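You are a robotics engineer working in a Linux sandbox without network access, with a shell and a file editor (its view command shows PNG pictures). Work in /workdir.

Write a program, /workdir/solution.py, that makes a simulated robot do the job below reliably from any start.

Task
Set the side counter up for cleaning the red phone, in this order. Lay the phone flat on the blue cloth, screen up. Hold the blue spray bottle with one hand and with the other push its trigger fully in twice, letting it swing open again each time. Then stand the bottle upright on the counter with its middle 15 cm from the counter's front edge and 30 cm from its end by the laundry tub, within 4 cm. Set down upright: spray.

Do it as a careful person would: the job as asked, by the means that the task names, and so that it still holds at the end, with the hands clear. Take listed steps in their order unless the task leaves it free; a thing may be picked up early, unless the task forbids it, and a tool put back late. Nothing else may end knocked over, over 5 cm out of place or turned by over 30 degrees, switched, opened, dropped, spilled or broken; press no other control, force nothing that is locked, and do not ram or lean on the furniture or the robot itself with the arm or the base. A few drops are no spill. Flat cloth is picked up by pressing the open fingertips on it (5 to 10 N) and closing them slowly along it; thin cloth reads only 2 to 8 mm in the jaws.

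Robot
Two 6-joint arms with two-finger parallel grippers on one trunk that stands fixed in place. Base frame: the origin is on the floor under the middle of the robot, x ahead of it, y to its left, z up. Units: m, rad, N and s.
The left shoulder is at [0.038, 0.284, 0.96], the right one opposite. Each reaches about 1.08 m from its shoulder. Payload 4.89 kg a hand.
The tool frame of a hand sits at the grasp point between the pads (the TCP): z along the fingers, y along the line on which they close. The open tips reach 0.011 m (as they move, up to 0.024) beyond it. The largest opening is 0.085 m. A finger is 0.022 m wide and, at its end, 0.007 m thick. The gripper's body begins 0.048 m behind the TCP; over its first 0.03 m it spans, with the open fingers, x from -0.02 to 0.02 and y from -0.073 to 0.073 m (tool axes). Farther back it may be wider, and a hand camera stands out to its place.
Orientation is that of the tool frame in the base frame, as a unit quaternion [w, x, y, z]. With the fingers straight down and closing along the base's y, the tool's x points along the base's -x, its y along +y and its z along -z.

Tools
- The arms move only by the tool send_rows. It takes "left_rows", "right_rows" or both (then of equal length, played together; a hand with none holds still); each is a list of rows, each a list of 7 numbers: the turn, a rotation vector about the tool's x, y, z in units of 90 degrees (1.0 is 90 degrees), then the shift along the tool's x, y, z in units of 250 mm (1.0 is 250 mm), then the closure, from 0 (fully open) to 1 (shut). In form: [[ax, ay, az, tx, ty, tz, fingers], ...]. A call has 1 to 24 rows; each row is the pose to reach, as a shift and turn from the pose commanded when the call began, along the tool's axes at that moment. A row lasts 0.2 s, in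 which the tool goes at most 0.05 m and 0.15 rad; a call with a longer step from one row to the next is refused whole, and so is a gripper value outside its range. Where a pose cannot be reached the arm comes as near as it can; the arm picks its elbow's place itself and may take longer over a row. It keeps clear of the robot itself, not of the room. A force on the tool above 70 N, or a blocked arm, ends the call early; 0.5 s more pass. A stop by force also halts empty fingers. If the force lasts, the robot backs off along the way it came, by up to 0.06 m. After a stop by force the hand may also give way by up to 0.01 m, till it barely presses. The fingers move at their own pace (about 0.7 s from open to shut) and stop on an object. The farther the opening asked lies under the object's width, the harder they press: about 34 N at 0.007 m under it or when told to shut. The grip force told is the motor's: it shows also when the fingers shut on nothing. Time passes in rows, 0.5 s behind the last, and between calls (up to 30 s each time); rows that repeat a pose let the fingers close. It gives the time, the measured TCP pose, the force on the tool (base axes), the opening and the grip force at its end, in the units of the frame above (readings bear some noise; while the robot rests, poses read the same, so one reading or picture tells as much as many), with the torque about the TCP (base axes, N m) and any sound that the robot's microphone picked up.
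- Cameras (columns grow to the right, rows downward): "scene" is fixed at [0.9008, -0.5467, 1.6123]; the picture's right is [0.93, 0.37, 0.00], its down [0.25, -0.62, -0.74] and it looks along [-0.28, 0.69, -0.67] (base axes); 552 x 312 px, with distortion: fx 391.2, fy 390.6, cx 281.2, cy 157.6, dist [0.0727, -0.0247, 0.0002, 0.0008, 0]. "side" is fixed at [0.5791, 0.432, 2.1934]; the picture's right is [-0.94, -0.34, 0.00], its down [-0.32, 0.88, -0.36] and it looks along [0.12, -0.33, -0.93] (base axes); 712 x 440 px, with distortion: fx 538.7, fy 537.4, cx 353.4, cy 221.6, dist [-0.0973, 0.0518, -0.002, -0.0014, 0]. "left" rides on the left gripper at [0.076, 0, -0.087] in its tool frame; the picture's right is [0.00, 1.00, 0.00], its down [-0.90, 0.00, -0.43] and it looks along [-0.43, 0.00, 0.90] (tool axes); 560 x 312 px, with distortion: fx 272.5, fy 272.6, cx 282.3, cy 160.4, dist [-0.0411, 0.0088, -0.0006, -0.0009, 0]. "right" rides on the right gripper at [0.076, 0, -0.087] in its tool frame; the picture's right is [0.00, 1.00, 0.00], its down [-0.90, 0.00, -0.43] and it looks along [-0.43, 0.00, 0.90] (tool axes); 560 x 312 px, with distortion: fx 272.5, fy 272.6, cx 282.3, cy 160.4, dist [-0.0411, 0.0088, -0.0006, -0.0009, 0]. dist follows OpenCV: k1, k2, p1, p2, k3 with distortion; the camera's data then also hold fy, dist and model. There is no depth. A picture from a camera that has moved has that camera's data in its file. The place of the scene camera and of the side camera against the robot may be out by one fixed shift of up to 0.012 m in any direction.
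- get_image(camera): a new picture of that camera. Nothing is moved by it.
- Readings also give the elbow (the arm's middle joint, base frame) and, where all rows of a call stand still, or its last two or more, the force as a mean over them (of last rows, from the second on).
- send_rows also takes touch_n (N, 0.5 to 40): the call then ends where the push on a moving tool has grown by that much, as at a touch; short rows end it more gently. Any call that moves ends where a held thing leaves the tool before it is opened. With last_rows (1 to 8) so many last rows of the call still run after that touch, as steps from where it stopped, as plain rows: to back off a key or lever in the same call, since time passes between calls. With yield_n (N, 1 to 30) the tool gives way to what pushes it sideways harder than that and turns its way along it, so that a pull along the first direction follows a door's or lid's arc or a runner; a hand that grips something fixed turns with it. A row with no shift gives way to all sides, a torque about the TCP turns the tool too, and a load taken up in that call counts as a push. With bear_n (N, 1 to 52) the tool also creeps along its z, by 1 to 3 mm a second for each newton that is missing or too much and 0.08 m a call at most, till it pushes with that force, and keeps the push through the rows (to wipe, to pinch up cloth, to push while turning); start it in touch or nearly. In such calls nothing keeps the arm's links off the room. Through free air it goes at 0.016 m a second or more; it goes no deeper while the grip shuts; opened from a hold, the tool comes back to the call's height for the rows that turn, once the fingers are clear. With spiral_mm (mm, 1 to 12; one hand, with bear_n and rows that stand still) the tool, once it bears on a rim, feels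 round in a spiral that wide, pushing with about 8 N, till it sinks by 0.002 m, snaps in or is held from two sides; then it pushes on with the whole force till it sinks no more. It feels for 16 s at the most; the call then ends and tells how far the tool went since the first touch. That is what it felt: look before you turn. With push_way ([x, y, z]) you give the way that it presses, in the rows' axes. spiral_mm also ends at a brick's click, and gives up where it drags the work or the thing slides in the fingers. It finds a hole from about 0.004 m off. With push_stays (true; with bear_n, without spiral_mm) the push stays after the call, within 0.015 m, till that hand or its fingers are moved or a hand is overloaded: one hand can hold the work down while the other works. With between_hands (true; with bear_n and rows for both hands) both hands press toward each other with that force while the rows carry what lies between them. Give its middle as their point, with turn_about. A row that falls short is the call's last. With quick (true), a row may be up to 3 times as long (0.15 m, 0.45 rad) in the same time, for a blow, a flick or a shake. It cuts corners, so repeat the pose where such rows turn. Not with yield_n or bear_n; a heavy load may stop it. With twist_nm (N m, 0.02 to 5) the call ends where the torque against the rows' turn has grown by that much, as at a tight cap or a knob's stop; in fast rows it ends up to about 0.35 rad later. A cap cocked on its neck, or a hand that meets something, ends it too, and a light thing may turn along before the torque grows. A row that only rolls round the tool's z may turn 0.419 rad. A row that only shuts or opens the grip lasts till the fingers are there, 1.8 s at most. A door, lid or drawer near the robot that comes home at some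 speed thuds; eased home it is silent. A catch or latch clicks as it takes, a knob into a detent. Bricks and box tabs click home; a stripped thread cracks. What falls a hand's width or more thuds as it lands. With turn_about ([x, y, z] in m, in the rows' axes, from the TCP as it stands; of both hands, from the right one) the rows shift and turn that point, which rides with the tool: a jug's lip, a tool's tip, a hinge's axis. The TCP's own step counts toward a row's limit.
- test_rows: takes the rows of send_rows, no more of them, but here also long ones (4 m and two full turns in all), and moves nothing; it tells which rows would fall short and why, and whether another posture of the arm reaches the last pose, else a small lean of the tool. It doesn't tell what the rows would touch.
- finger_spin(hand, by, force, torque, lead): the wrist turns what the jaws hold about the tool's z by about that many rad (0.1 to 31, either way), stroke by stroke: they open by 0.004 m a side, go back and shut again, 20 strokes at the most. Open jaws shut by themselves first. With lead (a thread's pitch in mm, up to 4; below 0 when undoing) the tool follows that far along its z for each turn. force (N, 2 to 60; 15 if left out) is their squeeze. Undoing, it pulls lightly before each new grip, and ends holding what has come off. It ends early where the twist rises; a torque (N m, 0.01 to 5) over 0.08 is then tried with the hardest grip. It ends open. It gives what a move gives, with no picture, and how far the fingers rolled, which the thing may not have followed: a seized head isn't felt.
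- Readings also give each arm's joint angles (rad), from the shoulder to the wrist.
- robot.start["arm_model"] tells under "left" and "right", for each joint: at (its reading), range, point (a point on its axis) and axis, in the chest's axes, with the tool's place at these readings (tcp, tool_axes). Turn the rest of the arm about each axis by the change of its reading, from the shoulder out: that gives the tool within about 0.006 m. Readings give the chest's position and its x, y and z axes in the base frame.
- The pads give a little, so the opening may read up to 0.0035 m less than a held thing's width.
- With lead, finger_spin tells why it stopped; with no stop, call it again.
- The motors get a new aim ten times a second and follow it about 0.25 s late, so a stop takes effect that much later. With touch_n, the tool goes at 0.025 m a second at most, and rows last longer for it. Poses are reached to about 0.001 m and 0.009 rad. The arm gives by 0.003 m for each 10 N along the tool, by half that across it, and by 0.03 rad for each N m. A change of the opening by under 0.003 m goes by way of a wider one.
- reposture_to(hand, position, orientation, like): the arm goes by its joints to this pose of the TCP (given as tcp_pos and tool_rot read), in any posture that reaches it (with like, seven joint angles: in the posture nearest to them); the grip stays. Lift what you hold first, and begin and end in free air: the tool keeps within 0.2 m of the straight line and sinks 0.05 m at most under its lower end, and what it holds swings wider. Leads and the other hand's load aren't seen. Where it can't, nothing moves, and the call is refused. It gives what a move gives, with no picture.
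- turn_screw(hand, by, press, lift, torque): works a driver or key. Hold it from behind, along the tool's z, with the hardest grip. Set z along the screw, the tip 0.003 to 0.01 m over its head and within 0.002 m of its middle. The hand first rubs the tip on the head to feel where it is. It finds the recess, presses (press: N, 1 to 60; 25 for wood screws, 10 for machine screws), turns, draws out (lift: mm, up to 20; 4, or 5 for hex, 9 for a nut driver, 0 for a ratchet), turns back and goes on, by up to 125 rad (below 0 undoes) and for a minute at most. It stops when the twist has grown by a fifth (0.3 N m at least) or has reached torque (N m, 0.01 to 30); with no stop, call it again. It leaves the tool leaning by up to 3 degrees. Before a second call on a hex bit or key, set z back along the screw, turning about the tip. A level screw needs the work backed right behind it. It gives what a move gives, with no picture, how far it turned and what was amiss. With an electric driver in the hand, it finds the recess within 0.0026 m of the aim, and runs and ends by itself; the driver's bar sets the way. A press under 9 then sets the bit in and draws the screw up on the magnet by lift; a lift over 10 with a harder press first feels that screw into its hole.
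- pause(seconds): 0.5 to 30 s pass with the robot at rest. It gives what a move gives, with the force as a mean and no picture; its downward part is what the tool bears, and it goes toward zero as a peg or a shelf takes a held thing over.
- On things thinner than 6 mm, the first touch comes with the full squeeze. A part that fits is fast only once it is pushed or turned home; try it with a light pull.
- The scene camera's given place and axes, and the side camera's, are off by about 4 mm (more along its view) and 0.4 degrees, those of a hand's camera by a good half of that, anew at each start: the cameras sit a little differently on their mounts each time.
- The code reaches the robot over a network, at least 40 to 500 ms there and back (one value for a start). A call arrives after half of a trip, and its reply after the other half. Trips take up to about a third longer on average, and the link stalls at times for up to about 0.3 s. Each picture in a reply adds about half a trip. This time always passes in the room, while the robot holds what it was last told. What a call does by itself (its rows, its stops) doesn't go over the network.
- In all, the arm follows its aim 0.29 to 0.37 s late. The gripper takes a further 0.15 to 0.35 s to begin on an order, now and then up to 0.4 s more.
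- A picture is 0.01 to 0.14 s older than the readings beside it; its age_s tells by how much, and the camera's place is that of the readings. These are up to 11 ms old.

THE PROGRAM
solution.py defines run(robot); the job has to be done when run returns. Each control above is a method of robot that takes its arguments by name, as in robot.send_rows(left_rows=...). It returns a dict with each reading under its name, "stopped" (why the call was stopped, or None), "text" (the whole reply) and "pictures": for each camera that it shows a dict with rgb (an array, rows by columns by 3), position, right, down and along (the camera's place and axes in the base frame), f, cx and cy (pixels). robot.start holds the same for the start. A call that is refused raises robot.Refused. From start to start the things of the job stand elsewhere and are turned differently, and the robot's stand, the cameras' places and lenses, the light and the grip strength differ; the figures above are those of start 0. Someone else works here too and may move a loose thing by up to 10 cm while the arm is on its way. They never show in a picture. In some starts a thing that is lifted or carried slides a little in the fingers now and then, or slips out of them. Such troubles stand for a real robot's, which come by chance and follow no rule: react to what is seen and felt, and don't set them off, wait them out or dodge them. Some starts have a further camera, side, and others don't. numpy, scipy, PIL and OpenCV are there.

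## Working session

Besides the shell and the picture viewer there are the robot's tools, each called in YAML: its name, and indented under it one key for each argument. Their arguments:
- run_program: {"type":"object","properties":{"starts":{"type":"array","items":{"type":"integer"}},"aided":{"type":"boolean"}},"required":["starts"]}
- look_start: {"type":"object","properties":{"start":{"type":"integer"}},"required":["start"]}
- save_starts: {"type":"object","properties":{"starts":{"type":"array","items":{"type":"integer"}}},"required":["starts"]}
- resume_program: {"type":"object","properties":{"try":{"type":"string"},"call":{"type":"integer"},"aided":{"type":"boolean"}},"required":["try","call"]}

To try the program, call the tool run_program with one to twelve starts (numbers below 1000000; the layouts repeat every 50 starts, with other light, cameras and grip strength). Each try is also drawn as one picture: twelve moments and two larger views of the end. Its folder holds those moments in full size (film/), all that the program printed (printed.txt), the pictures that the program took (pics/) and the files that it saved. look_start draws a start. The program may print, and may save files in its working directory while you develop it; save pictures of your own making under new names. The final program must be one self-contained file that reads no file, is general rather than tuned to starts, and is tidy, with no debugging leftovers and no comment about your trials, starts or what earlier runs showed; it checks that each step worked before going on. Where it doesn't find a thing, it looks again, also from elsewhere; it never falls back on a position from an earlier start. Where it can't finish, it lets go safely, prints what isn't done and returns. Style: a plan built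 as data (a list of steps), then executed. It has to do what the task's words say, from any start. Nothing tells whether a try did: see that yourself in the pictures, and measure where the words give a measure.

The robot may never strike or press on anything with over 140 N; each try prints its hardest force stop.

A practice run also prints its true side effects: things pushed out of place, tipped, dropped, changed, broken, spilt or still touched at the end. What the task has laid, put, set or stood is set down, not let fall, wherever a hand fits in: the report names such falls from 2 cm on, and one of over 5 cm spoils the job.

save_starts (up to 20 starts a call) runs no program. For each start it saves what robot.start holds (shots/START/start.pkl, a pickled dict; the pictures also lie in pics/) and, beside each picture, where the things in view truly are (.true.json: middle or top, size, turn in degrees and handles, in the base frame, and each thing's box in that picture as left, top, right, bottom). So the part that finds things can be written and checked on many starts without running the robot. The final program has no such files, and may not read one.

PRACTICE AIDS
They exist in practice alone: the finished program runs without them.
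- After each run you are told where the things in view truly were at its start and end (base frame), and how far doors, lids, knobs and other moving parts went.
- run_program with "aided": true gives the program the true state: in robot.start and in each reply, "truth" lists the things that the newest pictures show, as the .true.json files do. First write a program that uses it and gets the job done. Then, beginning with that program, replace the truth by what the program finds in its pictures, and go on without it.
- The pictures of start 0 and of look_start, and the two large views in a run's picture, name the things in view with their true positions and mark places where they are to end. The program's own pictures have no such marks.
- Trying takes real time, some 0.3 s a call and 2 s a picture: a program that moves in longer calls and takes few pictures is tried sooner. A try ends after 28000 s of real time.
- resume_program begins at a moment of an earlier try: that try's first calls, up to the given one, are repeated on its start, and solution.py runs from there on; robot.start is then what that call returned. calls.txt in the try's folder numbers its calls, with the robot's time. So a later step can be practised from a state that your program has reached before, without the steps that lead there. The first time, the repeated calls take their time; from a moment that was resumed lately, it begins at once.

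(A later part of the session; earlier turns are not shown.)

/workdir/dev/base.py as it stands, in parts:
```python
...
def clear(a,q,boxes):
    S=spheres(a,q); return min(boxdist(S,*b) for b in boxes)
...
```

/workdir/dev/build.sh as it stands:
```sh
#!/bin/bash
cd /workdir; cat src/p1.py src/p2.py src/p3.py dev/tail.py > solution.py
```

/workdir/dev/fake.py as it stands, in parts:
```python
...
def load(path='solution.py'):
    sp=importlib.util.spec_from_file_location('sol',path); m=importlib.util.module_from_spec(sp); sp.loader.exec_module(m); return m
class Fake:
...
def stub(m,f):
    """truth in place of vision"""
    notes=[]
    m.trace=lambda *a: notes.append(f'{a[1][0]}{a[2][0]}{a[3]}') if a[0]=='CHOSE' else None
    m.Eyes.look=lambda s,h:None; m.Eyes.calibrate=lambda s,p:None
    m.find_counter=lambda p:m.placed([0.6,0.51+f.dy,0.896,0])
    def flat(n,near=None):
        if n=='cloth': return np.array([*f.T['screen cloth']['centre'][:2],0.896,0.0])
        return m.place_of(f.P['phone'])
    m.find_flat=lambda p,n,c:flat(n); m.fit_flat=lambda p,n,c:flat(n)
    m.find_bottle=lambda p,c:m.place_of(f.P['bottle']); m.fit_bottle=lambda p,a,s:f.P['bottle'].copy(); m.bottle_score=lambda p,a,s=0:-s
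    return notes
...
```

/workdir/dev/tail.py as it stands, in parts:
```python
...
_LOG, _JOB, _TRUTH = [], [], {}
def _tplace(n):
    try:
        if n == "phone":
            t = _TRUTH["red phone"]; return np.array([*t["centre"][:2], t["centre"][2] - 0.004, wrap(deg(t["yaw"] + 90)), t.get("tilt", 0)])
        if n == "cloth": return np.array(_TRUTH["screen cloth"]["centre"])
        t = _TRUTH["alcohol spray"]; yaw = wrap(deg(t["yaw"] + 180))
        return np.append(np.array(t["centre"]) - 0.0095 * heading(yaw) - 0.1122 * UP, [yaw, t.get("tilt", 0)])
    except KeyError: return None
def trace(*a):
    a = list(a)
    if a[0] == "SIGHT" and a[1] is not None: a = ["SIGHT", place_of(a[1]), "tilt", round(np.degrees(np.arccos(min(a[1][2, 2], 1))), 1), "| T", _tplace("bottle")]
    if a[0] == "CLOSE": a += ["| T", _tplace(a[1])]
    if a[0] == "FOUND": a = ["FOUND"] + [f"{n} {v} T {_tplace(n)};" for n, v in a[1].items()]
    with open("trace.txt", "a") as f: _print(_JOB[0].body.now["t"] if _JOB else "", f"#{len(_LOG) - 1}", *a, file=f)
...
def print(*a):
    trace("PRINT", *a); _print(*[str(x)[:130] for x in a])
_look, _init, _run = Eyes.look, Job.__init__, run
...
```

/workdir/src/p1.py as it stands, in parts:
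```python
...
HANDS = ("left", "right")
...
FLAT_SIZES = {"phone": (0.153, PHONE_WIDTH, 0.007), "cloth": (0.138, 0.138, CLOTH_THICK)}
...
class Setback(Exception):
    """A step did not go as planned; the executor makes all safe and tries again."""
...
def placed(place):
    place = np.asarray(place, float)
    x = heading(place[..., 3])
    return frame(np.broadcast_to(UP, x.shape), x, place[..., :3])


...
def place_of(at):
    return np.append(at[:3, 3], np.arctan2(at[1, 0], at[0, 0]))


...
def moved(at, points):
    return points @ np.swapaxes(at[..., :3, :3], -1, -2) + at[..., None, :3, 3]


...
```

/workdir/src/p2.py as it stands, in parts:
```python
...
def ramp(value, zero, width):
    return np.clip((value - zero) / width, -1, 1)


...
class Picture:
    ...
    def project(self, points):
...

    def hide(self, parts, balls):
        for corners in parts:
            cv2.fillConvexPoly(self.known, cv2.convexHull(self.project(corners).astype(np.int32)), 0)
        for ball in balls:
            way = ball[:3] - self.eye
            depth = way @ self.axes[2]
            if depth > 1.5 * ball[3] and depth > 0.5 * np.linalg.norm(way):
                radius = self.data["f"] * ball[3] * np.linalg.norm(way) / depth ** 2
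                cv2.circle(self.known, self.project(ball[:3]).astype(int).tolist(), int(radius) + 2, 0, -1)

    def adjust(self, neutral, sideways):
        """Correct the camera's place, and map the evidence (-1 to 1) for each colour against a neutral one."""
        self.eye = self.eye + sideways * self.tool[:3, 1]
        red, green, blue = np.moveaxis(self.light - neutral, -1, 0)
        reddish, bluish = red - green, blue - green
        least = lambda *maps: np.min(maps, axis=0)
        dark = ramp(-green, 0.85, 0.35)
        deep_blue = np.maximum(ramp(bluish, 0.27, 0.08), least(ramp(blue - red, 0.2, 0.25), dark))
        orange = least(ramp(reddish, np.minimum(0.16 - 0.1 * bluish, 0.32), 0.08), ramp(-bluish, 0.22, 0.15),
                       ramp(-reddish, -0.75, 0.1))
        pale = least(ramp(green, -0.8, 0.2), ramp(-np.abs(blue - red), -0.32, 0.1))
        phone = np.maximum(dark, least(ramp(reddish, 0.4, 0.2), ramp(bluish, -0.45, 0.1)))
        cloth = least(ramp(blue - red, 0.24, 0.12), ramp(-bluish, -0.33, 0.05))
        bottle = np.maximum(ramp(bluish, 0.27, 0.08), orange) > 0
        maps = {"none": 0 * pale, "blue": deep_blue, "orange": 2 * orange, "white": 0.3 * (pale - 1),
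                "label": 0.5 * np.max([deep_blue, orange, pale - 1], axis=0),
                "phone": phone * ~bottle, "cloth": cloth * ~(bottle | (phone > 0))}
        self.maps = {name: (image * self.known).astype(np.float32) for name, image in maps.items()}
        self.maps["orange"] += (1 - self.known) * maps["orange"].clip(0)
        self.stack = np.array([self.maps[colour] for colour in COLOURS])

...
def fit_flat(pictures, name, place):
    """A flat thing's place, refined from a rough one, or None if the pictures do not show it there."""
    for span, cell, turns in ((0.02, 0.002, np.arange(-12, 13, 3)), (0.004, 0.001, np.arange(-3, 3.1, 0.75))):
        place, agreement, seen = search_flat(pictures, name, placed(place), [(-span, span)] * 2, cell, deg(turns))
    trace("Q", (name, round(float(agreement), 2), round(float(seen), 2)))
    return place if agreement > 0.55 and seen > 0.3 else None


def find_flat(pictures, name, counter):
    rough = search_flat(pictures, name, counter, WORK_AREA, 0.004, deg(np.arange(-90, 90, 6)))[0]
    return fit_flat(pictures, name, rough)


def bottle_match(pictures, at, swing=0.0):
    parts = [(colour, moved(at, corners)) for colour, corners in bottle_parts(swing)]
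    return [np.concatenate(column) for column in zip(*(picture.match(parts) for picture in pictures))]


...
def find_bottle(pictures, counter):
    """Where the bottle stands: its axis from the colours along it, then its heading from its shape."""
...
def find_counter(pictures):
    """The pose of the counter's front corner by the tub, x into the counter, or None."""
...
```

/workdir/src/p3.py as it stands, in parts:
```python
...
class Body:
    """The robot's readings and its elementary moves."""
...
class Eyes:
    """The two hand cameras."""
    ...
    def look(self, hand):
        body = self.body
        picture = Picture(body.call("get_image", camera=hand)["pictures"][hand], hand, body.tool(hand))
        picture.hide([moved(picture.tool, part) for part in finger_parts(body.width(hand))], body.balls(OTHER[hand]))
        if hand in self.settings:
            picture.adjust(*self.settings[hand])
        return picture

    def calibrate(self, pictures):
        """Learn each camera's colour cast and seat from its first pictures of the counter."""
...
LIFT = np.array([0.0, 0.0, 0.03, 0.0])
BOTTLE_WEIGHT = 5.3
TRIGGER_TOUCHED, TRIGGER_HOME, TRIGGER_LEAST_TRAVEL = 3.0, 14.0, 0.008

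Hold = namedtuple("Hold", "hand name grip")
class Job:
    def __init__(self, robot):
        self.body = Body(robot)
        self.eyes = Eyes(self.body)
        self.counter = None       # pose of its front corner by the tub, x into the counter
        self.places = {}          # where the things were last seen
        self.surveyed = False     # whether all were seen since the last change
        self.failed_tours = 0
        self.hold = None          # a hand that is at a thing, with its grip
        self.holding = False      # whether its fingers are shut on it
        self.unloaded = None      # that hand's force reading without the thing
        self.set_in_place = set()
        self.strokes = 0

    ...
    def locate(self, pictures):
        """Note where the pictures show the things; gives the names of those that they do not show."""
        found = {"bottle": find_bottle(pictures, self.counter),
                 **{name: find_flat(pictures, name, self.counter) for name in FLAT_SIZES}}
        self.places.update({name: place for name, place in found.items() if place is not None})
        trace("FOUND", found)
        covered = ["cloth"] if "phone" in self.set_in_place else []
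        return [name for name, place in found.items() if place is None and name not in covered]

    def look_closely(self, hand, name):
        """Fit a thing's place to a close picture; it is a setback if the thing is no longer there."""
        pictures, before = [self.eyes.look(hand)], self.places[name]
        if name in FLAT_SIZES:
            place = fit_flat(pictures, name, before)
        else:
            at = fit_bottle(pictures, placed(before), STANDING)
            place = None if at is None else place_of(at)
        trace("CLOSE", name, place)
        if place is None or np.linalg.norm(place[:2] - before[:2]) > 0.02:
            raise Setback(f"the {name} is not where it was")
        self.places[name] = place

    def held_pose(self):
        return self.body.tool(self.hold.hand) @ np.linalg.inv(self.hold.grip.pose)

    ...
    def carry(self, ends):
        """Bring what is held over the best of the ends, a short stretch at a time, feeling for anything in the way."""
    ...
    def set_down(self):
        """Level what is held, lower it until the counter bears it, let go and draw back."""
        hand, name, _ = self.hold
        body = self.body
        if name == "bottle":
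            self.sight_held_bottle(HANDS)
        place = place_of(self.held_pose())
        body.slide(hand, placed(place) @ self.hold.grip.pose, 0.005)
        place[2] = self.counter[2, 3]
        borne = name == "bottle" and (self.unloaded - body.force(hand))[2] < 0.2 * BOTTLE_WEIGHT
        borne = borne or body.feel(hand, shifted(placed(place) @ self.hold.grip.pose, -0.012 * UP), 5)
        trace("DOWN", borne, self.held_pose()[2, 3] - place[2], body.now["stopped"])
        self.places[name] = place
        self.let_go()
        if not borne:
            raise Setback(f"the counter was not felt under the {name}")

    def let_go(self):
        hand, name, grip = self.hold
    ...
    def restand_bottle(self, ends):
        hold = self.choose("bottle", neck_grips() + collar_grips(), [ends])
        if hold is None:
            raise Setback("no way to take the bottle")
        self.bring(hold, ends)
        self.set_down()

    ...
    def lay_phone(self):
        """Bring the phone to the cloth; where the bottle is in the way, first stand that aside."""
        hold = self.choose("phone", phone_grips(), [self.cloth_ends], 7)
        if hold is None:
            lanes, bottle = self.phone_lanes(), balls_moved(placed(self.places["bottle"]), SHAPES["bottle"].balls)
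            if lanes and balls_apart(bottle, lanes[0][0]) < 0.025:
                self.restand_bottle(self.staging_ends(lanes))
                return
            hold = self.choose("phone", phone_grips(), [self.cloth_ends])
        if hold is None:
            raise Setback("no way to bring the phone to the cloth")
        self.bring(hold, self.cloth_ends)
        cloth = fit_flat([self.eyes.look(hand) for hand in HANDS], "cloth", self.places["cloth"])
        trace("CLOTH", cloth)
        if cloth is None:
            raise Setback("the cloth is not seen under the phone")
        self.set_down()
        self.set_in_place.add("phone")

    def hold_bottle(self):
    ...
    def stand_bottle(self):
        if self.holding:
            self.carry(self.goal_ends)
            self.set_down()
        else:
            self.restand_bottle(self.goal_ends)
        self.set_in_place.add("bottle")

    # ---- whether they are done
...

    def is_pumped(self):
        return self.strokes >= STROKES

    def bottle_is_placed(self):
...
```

run_program:
  starts: [0,1]
  aided: true

```text
start 0: the program ran to its end; ended at 783 s after 484 calls; force stops 0; side effects: none; picture: runs/006_start0/film.png
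truly, at the start (base frame, m): red phone middle [0.929, 0.218, 0.9], turned -160.0 degrees; screen cloth middle [0.722, -0.166, 0.897]; alcohol spray middle [0.743, -0.049, 1.008], turned -160.0 degrees; alcohol spray trigger middle [0.772, -0.039, 1.076], turned to -0.0 degrees (shut 0.0, open 20.0); side counter top [0.78, 0.13, 0.896], turned 0.0 degrees
truly, at the end (base frame, m): red phone middle [0.721, -0.169, 0.901], turned -159.0 degrees; screen cloth middle [0.722, -0.166, 0.896]; alcohol spray middle [0.943, -0.069, 1.008], turned -122.0 degrees; alcohol spray trigger middle [0.959, -0.043, 1.076], turned to -0.0 degrees (shut 0.0, open 20.0); side counter top [0.78, 0.13, 0.896], turned 0.0 degrees
truly, parts that move: alcohol spray trigger turns from 0 (shut) to 20 (open) degrees: -0 at the start, -0 to -0 on the way, -0 at the end; top right parts cabinet drawer slides from 0 (shut) to 125 (open) mm: 0 at the start, 0 to 0 on the way, 0 at the end; top stock unit drawer slides from 0 (shut) to 475 (open) mm: 0 at the start, 0 to 0 on the way, 0 at the end; second right parts cabinet drawer slides from 0 (shut) to 125 (open) mm: 0 at the start, 0 to 0 on the way, 0 at the end; third right parts cabinet drawer slides from 0 (shut) to 125 (open) mm: 0 at the start, 0 to 0 on the way, 0 at the end; top third parts cabinet drawer slides from 0 (shut) to 125 (open) mm: 0 at the start, 0 to 0 on the way, 0 at the end; second third parts cabinet drawer slides from 0 (shut) to 125 (open) mm: 0 at the start, 0 to 0 on the way, 0 at the end; third third parts cabinet drawer slides from 0 (shut) to 125 (open) mm: 0 at the start, 0 to 0 on the way, 0 at the end
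lay the phone on the cloth: the cloth is not seen under the phone
lay the phone on the cloth: the cloth is not seen under the phone
lay the phone on the cloth: the cloth is not seen under the phone
lay the phone on the cloth: the cloth is not seen under the phone
look the counter over, hands clear: not seen: cloth
lay the phone on the cloth: the cloth is not seen under the phone
lay the phone on the cloth: the cloth is not seen under the phone
lay the phone on the cloth: the cloth is not seen under the phone
lay the phone on the cloth: the cloth is not seen under the phone
lay the phone on the cloth: the cloth is not seen under the phone
lay the phone on the cloth: the cloth is not seen under the phone
lay the phone on the cloth: the cloth is not seen under the phone
lay the phone on the cloth: the cloth is not seen under the phone
look the counter over, hands clear: not seen: cloth
Not done: lay the phone on the cloth; hold the bottle; push the trigger fully in twice; stand the bottle in its place

start 1: the program ran to its end; ended at 756 s after 479 calls; force stops 0; side effects: none; picture: runs/006_start1/film.png
truly, at the start (base frame, m): red phone middle [0.67, 0.166, 0.9], turned 2.0 degrees; screen cloth middle [0.722, -0.166, 0.897]; alcohol spray middle [0.893, 0.085, 1.008], turned -133.0 degrees; alcohol spray trigger middle [0.914, 0.107, 1.076], turned to -0.0 degrees (shut 0.0, open 20.0); side counter top [0.78, 0.13, 0.896], turned 0.0 degrees; measuring jug middle [0.806, 0.42, 0.968], turned 90.0 degrees
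truly, at the end (base frame, m): red phone middle [0.719, -0.164, 0.901], turned -9.0 degrees; screen cloth middle [0.722, -0.166, 0.896]; alcohol spray middle [0.893, 0.085, 1.008], turned -133.0 degrees; alcohol spray trigger middle [0.914, 0.107, 1.076], turned to -0.0 degrees (shut 0.0, open 20.0); side counter top [0.78, 0.13, 0.896], turned 0.0 degrees
truly, parts that move: alcohol spray trigger turns from 0 (shut) to 20 (open) degrees: -0 at the start, -0 to -0 on the way, -0 at the end; supply cupboard drawer slides from 0 (shut) to 475 (open) mm: 0 at the start, 0 to 0 on the way, 0 at the end; third second parts cabinet drawer slides from 0 (shut) to 125 (open) mm: 0 at the start, 0 to 0 on the way, 0 at the end; bottom second parts cabinet drawer slides from 0 (shut) to 125 (open) mm: 0 at the start, 0 to 0 on the way, 0 at the end; second second parts cabinet drawer slides from 0 (shut) to 125 (open) mm: 0 at the start, 0 to 0 on the way, 0 at the end; third third parts cabinet drawer slides from 0 (shut) to 125 (open) mm: 0 at the start, 0 to 0 on the way, 0 at the end; bottom third parts cabinet drawer slides from 0 (shut) to 125 (open) mm: 0 at the start, 0 to 0 on the way, 0 at the end; bottom left parts cabinet drawer slides from 0 (shut) to 125 (open) mm: 0 at the start, 0 to 0 on the way, 0 at the end
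lay the phone on the cloth: the phone is not where it was
lay the phone on the cloth: the cloth is not seen under the phone
lay the phone on the cloth: the cloth is not seen under the phone
lay the phone on the cloth: the cloth is not seen under the phone
lay the phone on the cloth: the cloth is not seen under the phone
lay the phone on the cloth: the cloth is not seen under the phone
lay the phone on the cloth: the cloth is not seen under the phone
lay the phone on the cloth: the cloth is not seen under the phone
lay the phone on the cloth: the cloth is not seen under the phone
lay the phone on the cloth: the cloth is not seen under the phone
lay the phone on the cloth: the cloth is not seen under the phone
lay the phone on the cloth: the cloth is not seen under the phone
lay the phone on the cloth: the cloth is not seen under the phone
lay the phone on the cloth: the cloth is not seen under the phone
Not done: lay the phone on the cloth; hold the bottle; push the trigger fully in twice; stand the bottle in its place
```

```bash
cd /workdir && cat dev/lm.py; head -90 runs/006_start0/trace.txt | cut -c1-260; echo; head -70 runs/006_start1/trace.txt | cut -c1-260
```

```text
"""montage from logs: lm.py out.png cols run:idx,idx ..."""
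import pickle,sys,numpy as np,cv2,glob
ims=[]
for a in sys.argv[3:]:
    r,ix=a.split(':'); L=pickle.load(open(glob.glob(f'runs/*{r}/log.pkl')[-1],'rb'))
    for i in ix.split(','):
        e=L[int(i)]; im=e['pic']['rgb'][...,::-1].copy()
        if im.shape[1]!=560: im=cv2.resize(im,(560,int(im.shape[0]*560/im.shape[1])))
        cv2.putText(im,f"{r} {i} {e['cam']} {e['tag']}",(5,16),0,0.5,(0,0,255),1); ims.append(im)
h=max(i.shape[0] for i in ims); w=560; c=int(sys.argv[2]); r=(len(ims)+c-1)//c
M=np.zeros((r*h,c*w,3),np.uint8)
for k,i in enumerate(ims): M[k//c*h:k//c*h+i.shape[0],k%c*w:k%c*w+i.shape[1]]=i
cv2.imwrite(sys.argv[1],M)
0.0 #-1 STEP look the counter over, hands clear
12.9 #5 Q ('cloth', 0.86, 0.66)
12.9 #5 Q ('cloth', 0.96, 0.94)
12.9 #5 Q ('cloth', 0.91, 0.71)
12.9 #5 Q ('cloth', 0.95, 0.94)
12.9 #5 Q ('cloth', 0.75, 0.65)
12.9 #5 Q ('cloth', 0.95, 0.92)
12.9 #5 Q ('bottle', 0.88, 0.85, 6786, 4420)
12.9 #5 Q ('phone', 0.85, 0.75)
12.9 #5 Q ('cloth', 0.93, 0.88)
12.9 #5 FOUND bottle [ 0.7321 -0.0538  0.899   0.351 ] T [ 0.7341 -0.0522  0.8958  0.3491  0.    ]; phone [ 0.9207  0.2145  0.9015 -1.2265] T [ 0.929   0.218   0.896  -1.2217  0.    ]; cloth [ 0.7194 -0.1663  0.9015 -1.5144] T [ 0.722 -0.166  0.897];
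12.9 #5 STEP lay the phone on the cloth
12.9 #5 CHOSE phone left 0.97
12.9 #5 CHOSE phone left 1.04
12.9 #5 CHOSE phone left 1.52
12.9 #5 CHOSE phone left 1.72
12.9 #5 CHOSE phone left 1.8
12.9 #5 CHOSE phone left 1.93
12.9 #5 CHOSE bottle right 2.24
26.4 #6 Q ('bottle', 0.95, 0.9, 4675, 851)
26.4 #6 CLOSE bottle [ 0.7341 -0.0531  0.8994  0.3336] | T [ 0.7341 -0.0522  0.8958  0.3491  0.    ]
28.2 #7 Q ('bottle', 0.97, 0.88, 6054, 1375)
28.2 #7 CLOSE bottle [ 0.7358 -0.0522  0.8983  0.3445] | T [ 0.7341 -0.0522  0.8958  0.3491  0.    ]
30.1 #8 Q ('bottle', 0.97, 0.89, 7781, 2286)
30.1 #8 CLOSE bottle [ 0.7367 -0.0523  0.8984  0.3431] | T [ 0.7341 -0.0522  0.8958  0.3491  0.    ]
32.0 #9 Q ('bottle', 0.98, 0.95, 10341, 3799)
32.0 #9 CLOSE bottle [ 0.7376 -0.052   0.8981  0.3478] | T [ 0.7341 -0.0522  0.8958  0.3491  0.    ]
33.7 #10 Q ('bottle', 0.98, 0.93, 13885, 7039)
33.7 #10 CLOSE bottle [ 0.7375 -0.0515  0.8981  0.3759] | T [ 0.7341 -0.0522  0.8958  0.3491  0.    ]
39.0 #10 GRIP 0.0329
42.4 #10 LOAD 4.800000000000001
42.4 #10 GRIP 0.0329
45.0 #10 GRIP 0.0329
48.2 #10 GRIP 0.0329
51.4 #10 GRIP 0.0329
54.3 #10 GRIP 0.0329
56.0 #10 LOAD 3.9999999999999996
56.0 #10 GRIP 0.0329
56.0 #12 Q ('bottle', 0.93, 0.93, 11902, 7434)
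56.0 #12 SIGHT [ 0.9397 -0.0728  0.9301  1.0762] tilt 1.3 | T [ 0.939  -0.0761  0.9278  1.0123  0.    ]
64.4 #12 DOWN True -0.0023044075931688557 stopped in row 19 (right hand): the force on the tool changed by as much as was asked; the commanded pose now lies on the row's line, as far along as the tool got
68.7 #12 STEP look the counter over, hands clear
82.1 #16 Q ('bottle', 0.89, 0.79, 2765, 2032)
82.1 #16 Q ('phone', 0.87, 0.87)
82.1 #16 Q ('cloth', 0.94, 0.89)
82.1 #16 FOUND bottle [ 0.9357 -0.0797  0.9     1.0285] T [ 0.938  -0.0771  0.8958  1.0123  0.    ]; phone [ 0.9214  0.2126  0.9015 -1.2265] T [ 0.929   0.218   0.896  -1.2217  0.    ]; cloth [ 0.7184 -0.1664  0.9015 -1.4621] T [ 0.722 -0.166  0.897];
82.1 #16 STEP lay the phone on the cloth
82.1 #16 CHOSE phone left 0.98
89.2 #17 Q ('phone', 0.78, 0.89)
89.2 #17 CLOSE phone [ 0.9321  0.2154  0.9015 -1.2134] | T [ 0.929   0.218   0.896  -1.2217  0.    ]
91.0 #18 Q ('phone', 0.75, 0.88)
91.0 #18 CLOSE phone [ 0.9321  0.2154  0.9015 -1.2134] | T [ 0.929   0.218   0.896  -1.2217  0.    ]
92.6 #19 Q ('phone', 0.92, 0.7)
92.6 #19 CLOSE phone [ 0.931   0.2182  0.9015 -1.2134] | T [ 0.929   0.218   0.896  -1.2217  0.    ]
97.3 #19 TOUCH 0.8958750770741521
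98.7 #20 Q ('phone', 0.8, 0.66)
98.7 #20 CLOSE phone [ 0.9304  0.2169  0.8959 -1.2134] | T [ 0.929   0.218   0.896  -1.2217  0.    ]
103.1 #20 GRIP 0.0728
106.4 #20 LOAD 0.8
106.4 #20 GRIP 0.0728
109.8 #20 GRIP 0.0728
113.7 #20 GRIP 0.0728
117.0 #20 GRIP 0.0728
120.4 #20 GRIP 0.0728
123.7 #20 GRIP 0.0728
127.1 #20 GRIP 0.0728
130.3 #20 GRIP 0.0728
132.0 #20 LOAD 0.5
132.0 #20 GRIP 0.0728
132.0 #22 Q ('cloth', 0.3, 0.53)
132.0 #22 CLOTH None
132.0 #22 PRINT lay the phone on the cloth: the cloth is not seen under the phone
140.3 #22 DOWN True 0.0008001237666581673 stopped in row 19 (left hand): the force on the tool changed by as much as was asked; the commanded pose now lies on the row's line, as far along as the tool got
144.2 #24 Q ('bottle', 0.97, 0.52, 459, 267)
144.2 #24 Q ('phone', 0.86, 0.94)
144.2 #24 Q ('cloth', 0.68, 0.67)
144.2 #24 FOUND bottle [ 0.933  -0.0812  0.9013  0.9939] T [ 0.938  -0.0771  0.8958  1.0123  0.    ]; phone [ 0.72   -0.166   0.8959 -1.2003] T [ 0.718  -0.165   0.897  -1.2043  0.    ]; cloth [ 0.7236 -0.1677  0.8959 -1.4621] T [ 0.722 -0.166  0.896];
144.2 #24 STEP look the counter over, hands clear
160.0 #28 Q ('bottle', 0.88, 0.77, 2774, 2034)
160.0 #28 Q ('phone', 0.86, 0.91)
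160.0 #28 Q ('cloth', 0.62, 0.67)
160.0 #28 FOUND bottle [ 0.9359 -0.0795  0.899   1.0134] T [ 0.938  -0.0771  0.8958  1.0123  0.    ]; phone [ 0.7178 -0.1645  0.8959 -1.2003] T [ 0.718  -0.165   0.897  -1.2043  0.    ]; cloth [ 0.7206 -0.1676  0.8959 -1.4621] T [ 0.722 -0.166  0.896];
160.0 #28 STEP lay the phone on the cloth
160.0 #28 CHOSE phone right 0.0
167.8 #29 Q ('phone', 0.85, 0.92)
167.8 #29 CLOSE phone [ 0.7187 -0.1641  0.8959 -1.2003] | T [ 0.718  -0.165   0.897  -1.2043  0.    ]
170.7 #30 Q ('phone', 0.86, 0.9)
170.7 #30 CLOSE phone [ 0.7184 -0.1632  0.8959 -1.2003] | T [ 0.718  -0.165   0.897  -1.2043  0.    ]
172.3 #31 Q ('phone', 0.82, 0.89)
172.3 #31 CLOSE phone [ 0.7184 -0.1632  0.8959 -1.2003] | T [ 0.718  -0.165   0.897  -1.2043  0.    ]

0.0 #-1 STEP look the counter over, hands clear
12.7 #5 Q ('cloth', 0.96, 0.94)
12.7 #5 Q ('cloth', 0.97, 0.94)
12.7 #5 Q ('cloth', 0.95, 0.93)
12.7 #5 Q ('cloth', 0.96, 0.94)
12.7 #5 Q ('cloth', 0.95, 0.88)
12.7 #5 Q ('cloth', 0.95, 0.92)
12.7 #5 Q ('bottle', 0.87, 0.78, 2807, 1673)
12.7 #5 Q ('phone', 0.8, 0.87)
12.7 #5 Q ('cloth', 0.96, 0.94)
12.7 #5 FOUND bottle [0.8831 0.076  0.8979 0.8639] T [0.8865 0.0781 0.8958 0.8203 0.    ]; phone [ 0.667   0.164   0.897  -1.5446] T [0.67   0.166  0.896  1.6057 0.    ]; cloth [ 0.7188 -0.1661  0.897  -1.4661] T [ 0.722 -0.166  0.897];
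12.7 #5 STEP lay the phone on the cloth
12.7 #5 CHOSE phone right 0.4
23.4 #6 Q ('phone', 0.87, 0.9)
23.4 #6 CLOSE phone [ 0.6689  0.1661  0.897  -1.5446] | T [0.67   0.166  0.896  1.6057 0.    ]
25.1 #7 Q ('phone', -0.16, 0.88)
25.1 #7 CLOSE phone None | T [0.676  0.255  0.896  1.5359 0.    ]
25.1 #7 PRINT lay the phone on the cloth: the phone is not where it was
30.5 #9 Q ('bottle', 0.86, 0.78, 421, 480)
30.5 #9 Q ('phone', 0.88, 0.91)
30.5 #9 Q ('cloth', 0.95, 0.88)
30.5 #9 FOUND bottle [0.8794 0.078  0.8971 0.7249] T [0.8865 0.0781 0.8958 0.8203 0.    ]; phone [ 0.673   0.2539  0.897  -1.6101] T [0.676  0.255  0.896  1.5359 0.    ]; cloth [ 0.7151 -0.1651  0.897  -1.4661] T [ 0.722 -0.166  0.897];
30.5 #9 STEP look the counter over, hands clear
46.9 #13 Q ('bottle', 0.89, 0.75, 2767, 1274)
46.9 #13 Q ('phone', 0.79, 0.86)
46.9 #13 Q ('cloth', 0.97, 0.93)
46.9 #13 FOUND bottle [0.8847 0.0766 0.896  0.8205] T [0.8865 0.0781 0.8958 0.8203 0.    ]; phone [ 0.6731  0.2531  0.897  -1.6101] T [0.676  0.255  0.896  1.5359 0.    ]; cloth [ 0.7188 -0.1661  0.897  -1.4661] T [ 0.722 -0.166  0.897];
46.9 #13 STEP lay the phone on the cloth
46.9 #13 CHOSE phone right 0.83
55.1 #14 Q ('phone', 0.87, 0.88)
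55.1 #14 CLOSE phone [ 0.6741  0.254   0.897  -1.6101] | T [0.676  0.255  0.896  1.5359 0.    ]
56.8 #15 Q ('phone', 0.88, 0.87)
56.8 #15 CLOSE phone [ 0.6741  0.254   0.897  -1.6101] | T [0.676  0.255  0.896  1.5359 0.    ]
58.5 #16 Q ('phone', 0.87, 0.81)
58.5 #16 CLOSE phone [ 0.6742  0.256   0.897  -1.6101] | T [0.676  0.255  0.896  1.5359 0.    ]
62.9 #16 TOUCH 0.8957927548104782
64.1 #17 Q ('phone', 0.85, 0.71)
64.1 #17 CLOSE phone [ 0.6733  0.258   0.8958 -1.6101] | T [0.676  0.255  0.896  1.5359 0.    ]
68.3 #17 GRIP 0.0728
71.6 #17 LOAD 3.4
71.6 #17 GRIP 0.0728
75.1 #17 GRIP 0.0728
78.4 #17 GRIP 0.0728
81.8 #17 GRIP 0.0728
85.1 #17 GRIP 0.0728
88.3 #17 GRIP 0.0728
91.7 #17 GRIP 0.0728
95.0 #17 GRIP 0.0728
96.6 #17 LOAD 2.6
96.6 #17 GRIP 0.0728
96.6 #19 Q ('cloth', 0.38, 0.56)
96.6 #19 CLOTH None
96.6 #19 PRINT lay the phone on the cloth: the cloth is not seen under the phone
104.9 #19 DOWN True 0.0007986045670382858 stopped in row 20 (right hand): the force on the tool changed by as much as was asked; the commanded pose now lies on the row's line, as far along as the tool got
108.3 #21 Q ('bottle', 0.82, 0.77, 661, 484)
108.3 #21 Q ('phone', 0.89, 0.93)
108.3 #21 Q ('cloth', 0.71, 0.66)
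108.3 #21 FOUND bottle [0.8791 0.0796 0.8982 0.7511] T [0.8865 0.0781 0.8958 0.8203 0.    ]; phone [ 0.716  -0.168   0.8958  1.4137] T [ 0.72   -0.17    0.897   1.4137  0.    ]; cloth [ 0.7188 -0.1661  0.8958 -1.4661] T [ 0.722 -0.166  0.896];
108.3 #21 STEP look the counter over, hands clear
121.6 #25 Q ('bottle', 0.89, 0.74, 2778, 1292)
121.6 #25 Q ('phone', 0.87, 0.94)
121.6 #25 Q ('cloth', 0.68, 0.67)
121.6 #25 FOUND bottle [0.8838 0.076  0.8961 0.8065] T [0.8865 0.0781 0.8958 0.8203 0.    ]; phone [ 0.7168 -0.1691  0.8958  1.4137] T [ 0.72   -0.17    0.897   1.4137  0.    ]; cloth [ 0.719  -0.1681  0.8958 -1.4661] T [ 0.722 -0.166  0.896];
121.6 #25 STEP lay the phone on the cloth
121.6 #25 CHOSE phone right 0.0
128.6 #26 Q ('phone', 0.86, 0.93)
128.6 #26 CLOSE phone [ 0.7203 -0.1727  0.8958  1.4137] | T [ 0.72   -0.17    0.897   1.4137  0.    ]
130.2 #27 Q ('phone', 0.87, 0.92)
130.2 #27 CLOSE phone [ 0.7202 -0.1737  0.8958  1.4137] | T [ 0.72   -0.17    0.897   1.4137  0.    ]
132.9 #28 Q ('phone', 0.83, 0.89)
```

```bash
cd /workdir && python dev/lm.py dev/m1.png 2 006_start0:21,22,23,24 006_start1:18,19
```

```text
(no output)
```

View /workdir/dev/m1.png

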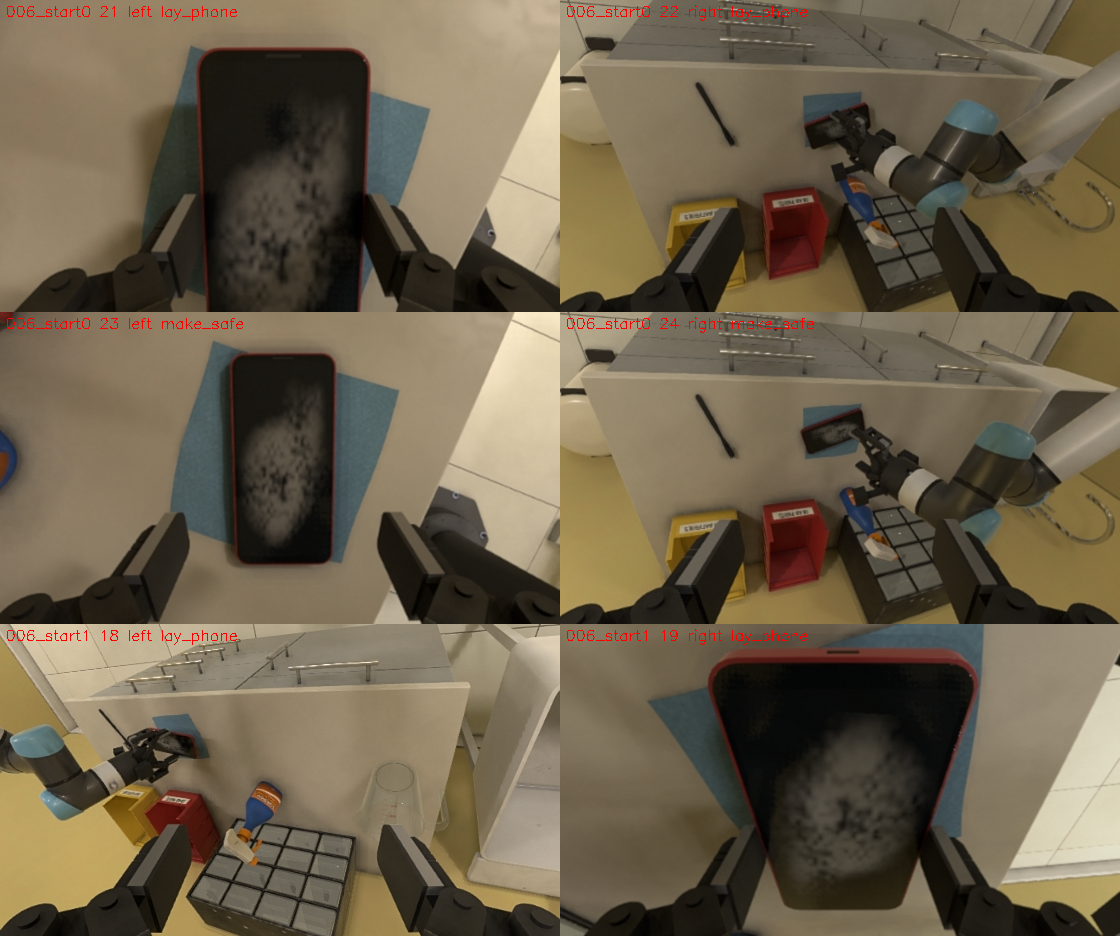

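```bash
cd /workdir && export OMP_NUM_THREADS=1 OPENBLAS_NUM_THREADS=1 && python - <<'EOF'
s=open('src/p2.py').read()
s=s.replace('''    def hide(self, parts, balls):
        for corners in parts:
            cv2.fillConvexPoly(self.known, cv2.convexHull(self.project(corners).astype(np.int32)), 0)
''','''    def blank(self, image, corners):
        cv2.fillConvexPoly(image, cv2.convexHull(self.project(corners).astype(np.int32)), 0)

    def hide(self, parts, balls):
        for corners in parts:
            self.blank(self.known, corners)
''')
s=s.replace('''def bottle_match(''','''def find_cloth(pictures, counter, phone):
    """Where the cloth lies, leaving out what a phone at the given pose may cover of it."""
    corners = moved(phone, np.array(list(product((-0.5, 0.5), (-0.5, 0.5), (0, 1)))) * FLAT_SIZES["phone"])
    for picture in pictures:
        picture.blank(picture.maps["cloth"], corners)
    return find_flat(pictures, "cloth", counter)


def bottle_match(''',1)
open('src/p2.py','w').write(s)
s=open('src/p3.py').read()
old=s[s.index('        found = {"bottle": find_bottle'):s.index('    def look_closely(')]
new='''        found = {"bottle": find_bottle(pictures, self.counter), "phone": find_flat(pictures, "phone", self.counter)}
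        if found["phone"] is not None:
            found["cloth"] = find_cloth(pictures, self.counter, placed(found["phone"]))
        self.places.update({name: place for name, place in found.items() if place is not None})
        trace("FOUND", found)
        return [name for name, place in found.items() if place is None]

'''
s=s.replace(old,new)
s=s.replace('''        cloth = fit_flat([self.eyes.look(hand) for hand in HANDS], "cloth", self.places["cloth"])
        trace("CLOTH", cloth)
        if cloth is None:
            raise Setback("the cloth is not seen under the phone")
        self.set_down()
        self.set_in_place.add("phone")
''','''        cloth = find_cloth([self.eyes.look(hand) for hand in HANDS], self.counter, self.held_pose())
        trace("CLOTH", cloth)
        if cloth is None:
            raise Setback("the cloth is not seen")
        self.places["cloth"] = cloth
        if np.linalg.norm((cloth - self.places["phone"])[:2]) > ON_CLOTH / 2:
            self.carry(self.cloth_ends)
        self.set_down()
''')
s=s.replace('''            self.restand_bottle(self.goal_ends)
        self.set_in_place.add("bottle")
''','''            self.restand_bottle(self.goal_ends)
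''')
s=s.replace('''            raise Setback(f"the counter was not felt under the {name}")
''','''            raise Setback(f"the counter was not felt under the {name}")
        self.set_in_place.add(name)
''')
s=s.replace('''        self.set_in_place = set()
''','''        self.set_in_place = set()  # the things that were last set down by hand
''')
s=s.replace("< 0.025\n\n    def is_pumped","< ON_CLOTH\n\n    def is_pumped")
s=s.replace('''BOTTLE_WEIGHT = 5.3
''','''BOTTLE_WEIGHT = 5.3
ON_CLOTH = 0.025   # how far the phone's middle may lie from the cloth's
''')
s=s.replace('set_in_place','put_by_hand')
open('src/p3.py','w').write(s)
s=open('dev/fake.py').read()
s=s.replace("m.find_flat=lambda p,n,c:flat(n);","m.find_flat=lambda p,n,c:flat(n); m.find_cloth=lambda p,c,a:flat('cloth');")
open('dev/fake.py','w').write(s)
EOF
dev/build.sh; cat > dev/rl.py <<'EOF'
"""replay logged pictures through the current vision"""
import sys,pickle,glob,numpy as np; sys.path.insert(0,'dev')
from fake import load
m=load()
class R:
    class Refused(Exception): pass
def pics(run):
    L=pickle.load(open(glob.glob(f'runs/*{run}/log.pkl')[-1],'rb'))
    r=R(); r.start=pickle.load(open('shots/0/start.pkl','rb')); b=m.Body(r); e=m.Eyes(b)
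    def get(i):
        r.get_image=lambda camera: dict(L[i]['st'],pictures={camera:L[i]['pic']})
        return m._look(e,L[i]['cam'])
    first=[get(i) for i in range(6)]; e.calibrate(first)
    return L,get,b,first
EOF
python - <<'EOF'
import sys; sys.path.insert(0,'dev')
from rl import *
m.trace=lambda *a: print('   ',a)
for run in ('006_start0','006_start1'):
    L,get,b,first=pics(run); C=m.placed([0.6,0.51,0.896,0])
    for i,e in enumerate(L):
        if e['tag']=='lay_phone' and e['cam']=='right' and i<70:
            P=[get(i-1),get(i)]; m._TRUTH.update(L[i-1]['truth']); m._TRUTH.update(e['truth']); t=m._tplace('phone')
            print(i,t,m.find_cloth(P,C,m.placed(t[:4])))
EOF
```

```text
    ('Q', ('cloth', 0.68, 0.45))
22 [ 0.717  -0.165   0.927  -1.2043  0.    ] [ 0.7219 -0.1692  0.896  -1.4661]
    ('Q', ('cloth', 0.51, 0.51))
34 [ 0.72   -0.168   0.929  -1.2043  0.    ] None
    ('Q', ('cloth', 0.5, 0.5))
46 [ 0.721  -0.17    0.929  -1.2043  0.    ] None
    ('Q', ('cloth', 0.55, 0.5))
58 [ 0.72   -0.169   0.928  -1.1868  0.    ] None
    ('Q', ('cloth', 0.89, 0.55))
19 [ 0.719  -0.17    0.928   1.4137  0.    ] [ 0.7181 -0.1672  0.896  -1.4661]
    ('Q', ('cloth', 0.76, 0.45))
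31 [ 0.72   -0.165   0.929   1.4137  0.    ] [ 0.719  -0.1661  0.896  -1.4661]
    ('Q', ('cloth', 0.73, 0.46))
43 [ 0.718  -0.164   0.929   1.4137  0.    ] [ 0.718  -0.1662  0.896  -1.5184]
    ('Q', ('cloth', 0.7, 0.49))
55 [ 0.718  -0.165   0.929   1.4137  0.    ] [ 0.719  -0.1661  0.896  -1.4661]
    ('Q', ('cloth', 0.7, 0.46))
67 [ 0.719  -0.165   0.929   1.4137  0.    ] [ 0.718  -0.1662  0.896  -1.5184]
```

```bash
cd /workdir && export OMP_NUM_THREADS=1 OPENBLAS_NUM_THREADS=1 && cat > dev/ev.py <<'EOF'
"""ev.py map run:idx,... picture beside evidence"""
import sys; sys.path.insert(0,'dev')
from rl import *
import cv2
m.trace=lambda *a: None
rows=[]
for a in sys.argv[2:]:
    run,ix=a.split(':'); L,get,b,first=pics(run)
    for i in map(int,ix.split(',')):
        p=get(i); e=p.maps[sys.argv[1]].clip(-1,1)
        v=np.dstack([(1-np.abs(e))*128+(e<0)*-e*255*0,(1-np.abs(e))*128+(e>0)*e*255,(1-np.abs(e))*128+(e<0)*-e*255]).astype(np.uint8)
        rows.append(np.hstack([p.data['rgb'][...,::-1],v]))
cv2.imwrite('dev/m1.png',np.vstack(rows))
EOF
python dev/ev.py cloth 006_start0:21,33,34
```

```text
(no output)
```

View /workdir/dev/m1.png

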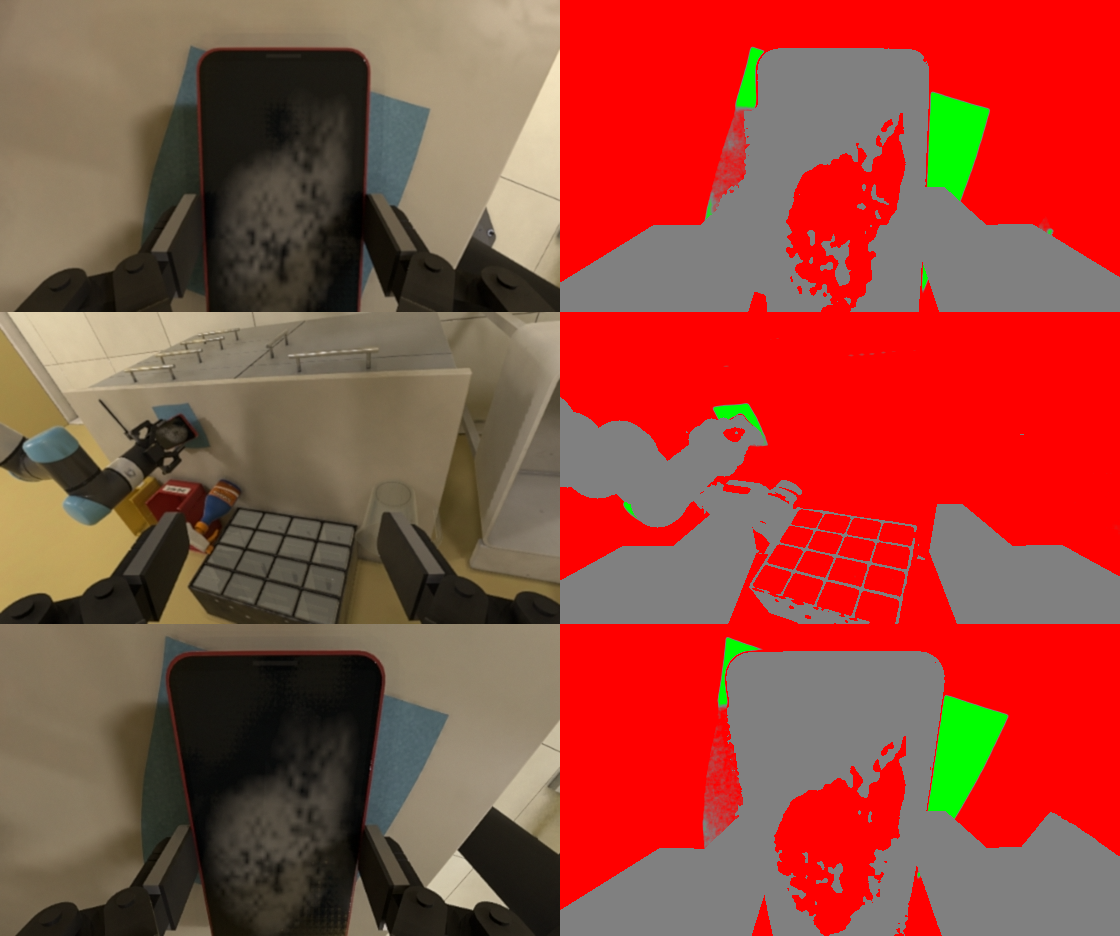

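```bash
cd /workdir && export OMP_NUM_THREADS=1 OPENBLAS_NUM_THREADS=1 && python - <<'EOF'
s=open('src/p2.py').read()
s=s.replace('''cloth = least(ramp(blue - red, 0.24, 0.12), ramp(-bluish, -0.33, 0.05))''','''cloth = least(np.maximum(ramp(blue - red, 0.24, 0.12), ramp(-reddish, 0.16, 0.08)), ramp(-bluish, -0.33, 0.05))''')
open('src/p2.py','w').write(s)
s=open('dev/rl.py').read()
s=s.replace("    r=R();","    L=[e for e in L if e['cam'] in m.HANDS][2:] if L[0]['tag']!='survey' else L\n    r=R();")
open('dev/rl.py','w').write(s)
EOF
dev/build.sh; python - <<'EOF'
import sys; sys.path.insert(0,'dev')
from rl import *
Q=[]
m.trace=lambda *a: Q.append(a[1][1:])
for run in ('006_start0','006_start1'):
    L,get,b,first=pics(run); C=m.placed([0.6,0.51,0.896,0])
    for i,e in enumerate(L):
        if e['tag']=='lay_phone' and e['cam']=='right' and i<70:
            P=[get(i-1),get(i)]; m._TRUTH.update(L[i-1]['truth']); m._TRUTH.update(e['truth']); t=m._tplace('phone')
            print(i,t,m.find_cloth(P,C,m.placed(t[:4])),Q[-1])
for d in sorted(glob.glob('runs/00[456]*')):
    L,get,b,first=pics(d[5:]); Q.clear(); c=m.find_counter(first)
    t=[e['truth']['side counter']['top'] for e in L if 'side counter' in e['truth']][0]
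    print(d,[e['tag'][:3] for e in L[:7]],m.place_of(c)-[0.6,t[1]+0.38,0.896,0],Q)
EOF
```

```text
22 [ 0.717  -0.165   0.927  -1.2043  0.    ] [ 0.7241 -0.171   0.896  -1.5184] (0.79, 0.5)
34 [ 0.72   -0.168   0.929  -1.2043  0.    ] [ 0.7189 -0.1691  0.896  -1.4661] (0.89, 0.53)
46 [ 0.721  -0.17    0.929  -1.2043  0.    ] [ 0.7189 -0.1691  0.896  -1.4661] (0.87, 0.5)
58 [ 0.72   -0.169   0.928  -1.1868  0.    ] [ 0.7189 -0.1691  0.896  -1.4661] (0.9, 0.56)
19 [ 0.719  -0.17    0.928   1.4137  0.    ] [ 0.718  -0.1662  0.896  -1.4661] (0.93, 0.56)
31 [ 0.72   -0.165   0.929   1.4137  0.    ] [ 0.7191 -0.1671  0.896  -1.5184] (0.9, 0.47)
43 [ 0.718  -0.164   0.929   1.4137  0.    ] [ 0.719  -0.1661  0.896  -1.5184] (0.89, 0.48)
55 [ 0.718  -0.165   0.929   1.4137  0.    ] [ 0.719  -0.1661  0.896  -1.5184] (0.88, 0.51)
67 [ 0.719  -0.165   0.929   1.4137  0.    ] [ 0.719  -0.1661  0.896  -1.5184] (0.87, 0.47)
runs/004_start1 ['vie', 'vie', 'vie', 'vie', 'vie', 'vie', 'ref'] [ 0.    -0.002  0.001  0.   ] [(0.96, 0.94), (0.97, 0.94), (0.95, 0.93), (0.96, 0.94), (0.95, 0.88), (0.95, 0.92)]
runs/004_start4 ['vie', 'vie', 'vie', 'vie', 'vie', 'vie', 'ref'] [ 0.006   0.002  -0.0043  0.    ] [(0.85, 0.88), (0.95, 0.92), (0.87, 0.88), (0.96, 0.94), (0.83, 0.81), (0.95, 0.92)]
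runs/005_start10 ['vie', 'vie', 'vie', 'vie', 'vie', 'vie', 'ref'] [ 0.0028 -0.     -0.0039  0.004 ] [(0.89, 0.9), (0.91, 0.92), (0.9, 0.89), (0.92, 0.93), (0.9, 0.83), (0.9, 0.9)]
runs/005_start11 ['vie', 'vie', 'vie', 'vie', 'vie', 'vie', 'ref'] [ 0.007  -0.002   0.0019 -0.004 ] [(0.92, 0.8), (0.94, 0.93), (0.95, 0.92), (0.94, 0.93), (0.96, 0.87), (0.94, 0.9)]
runs/005_start2 ['vie', 'vie', 'vie', 'vie', 'vie', 'vie', 'ref'] [ 0.002  -0.002  -0.0003  0.    ] [(0.93, 0.92), (0.95, 0.94), (0.93, 0.92), (0.95, 0.94), (0.92, 0.86), (0.95, 0.91)]
runs/005_start5 ['vie', 'vie', 'vie', 'vie', 'vie', 'vie', 'ref'] [ 0.002   0.002  -0.0008  0.    ] [(0.93, 0.92), (0.94, 0.95), (0.92, 0.91), (0.95, 0.96), (0.92, 0.84), (0.96, 0.93)]
runs/005_start6 ['vie', 'vie', 'vie', 'vie', 'vie', 'vie', 'ref'] [-0.0031 -0.004  -0.001   0.004 ] [(0.92, 0.91), (0.94, 0.92), (0.92, 0.91), (0.93, 0.93), (0.93, 0.85), (0.91, 0.88)]
runs/005_start7 ['vie', 'vie', 'vie', 'vie', 'vie', 'vie', 'ref'] [-0.0012  0.002  -0.0012  0.004 ] [(0.96, 0.93), (0.95, 0.93), (0.96, 0.92), (0.95, 0.94), (0.94, 0.86), (0.93, 0.91)]
runs/005_start8 ['vie', 'vie', 'vie', 'vie', 'vie', 'vie', 'ref'] [ 0.0008  0.002  -0.0008  0.004 ] [(0.93, 0.92), (0.96, 0.95), (0.94, 0.92), (0.96, 0.95), (0.92, 0.86), (0.96, 0.92)]
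runs/005_start9 ['vie', 'vie', 'vie', 'vie', 'vie', 'vie', 'ref'] [-0.0032 -0.     -0.004   0.004 ] [(0.88, 0.89), (0.96, 0.94), (0.89, 0.89), (0.96, 0.94), (0.83, 0.81), (0.95, 0.92)]
runs/006_start0 ['sur', 'sur', 'sur', 'sur', 'sur', 'sur', 'loo'] [-0.0011 -0.006   0.0055  0.004 ] [(0.86, 0.66), (0.96, 0.94), (0.91, 0.71), (0.95, 0.94), (0.75, 0.65), (0.95, 0.92)]
runs/006_start1 ['sur', 'sur', 'sur', 'sur', 'sur', 'sur', 'loo'] [ 0.    -0.002  0.001  0.   ] [(0.96, 0.94), (0.97, 0.94), (0.95, 0.93), (0.96, 0.94), (0.95, 0.88), (0.95, 0.92)]
```

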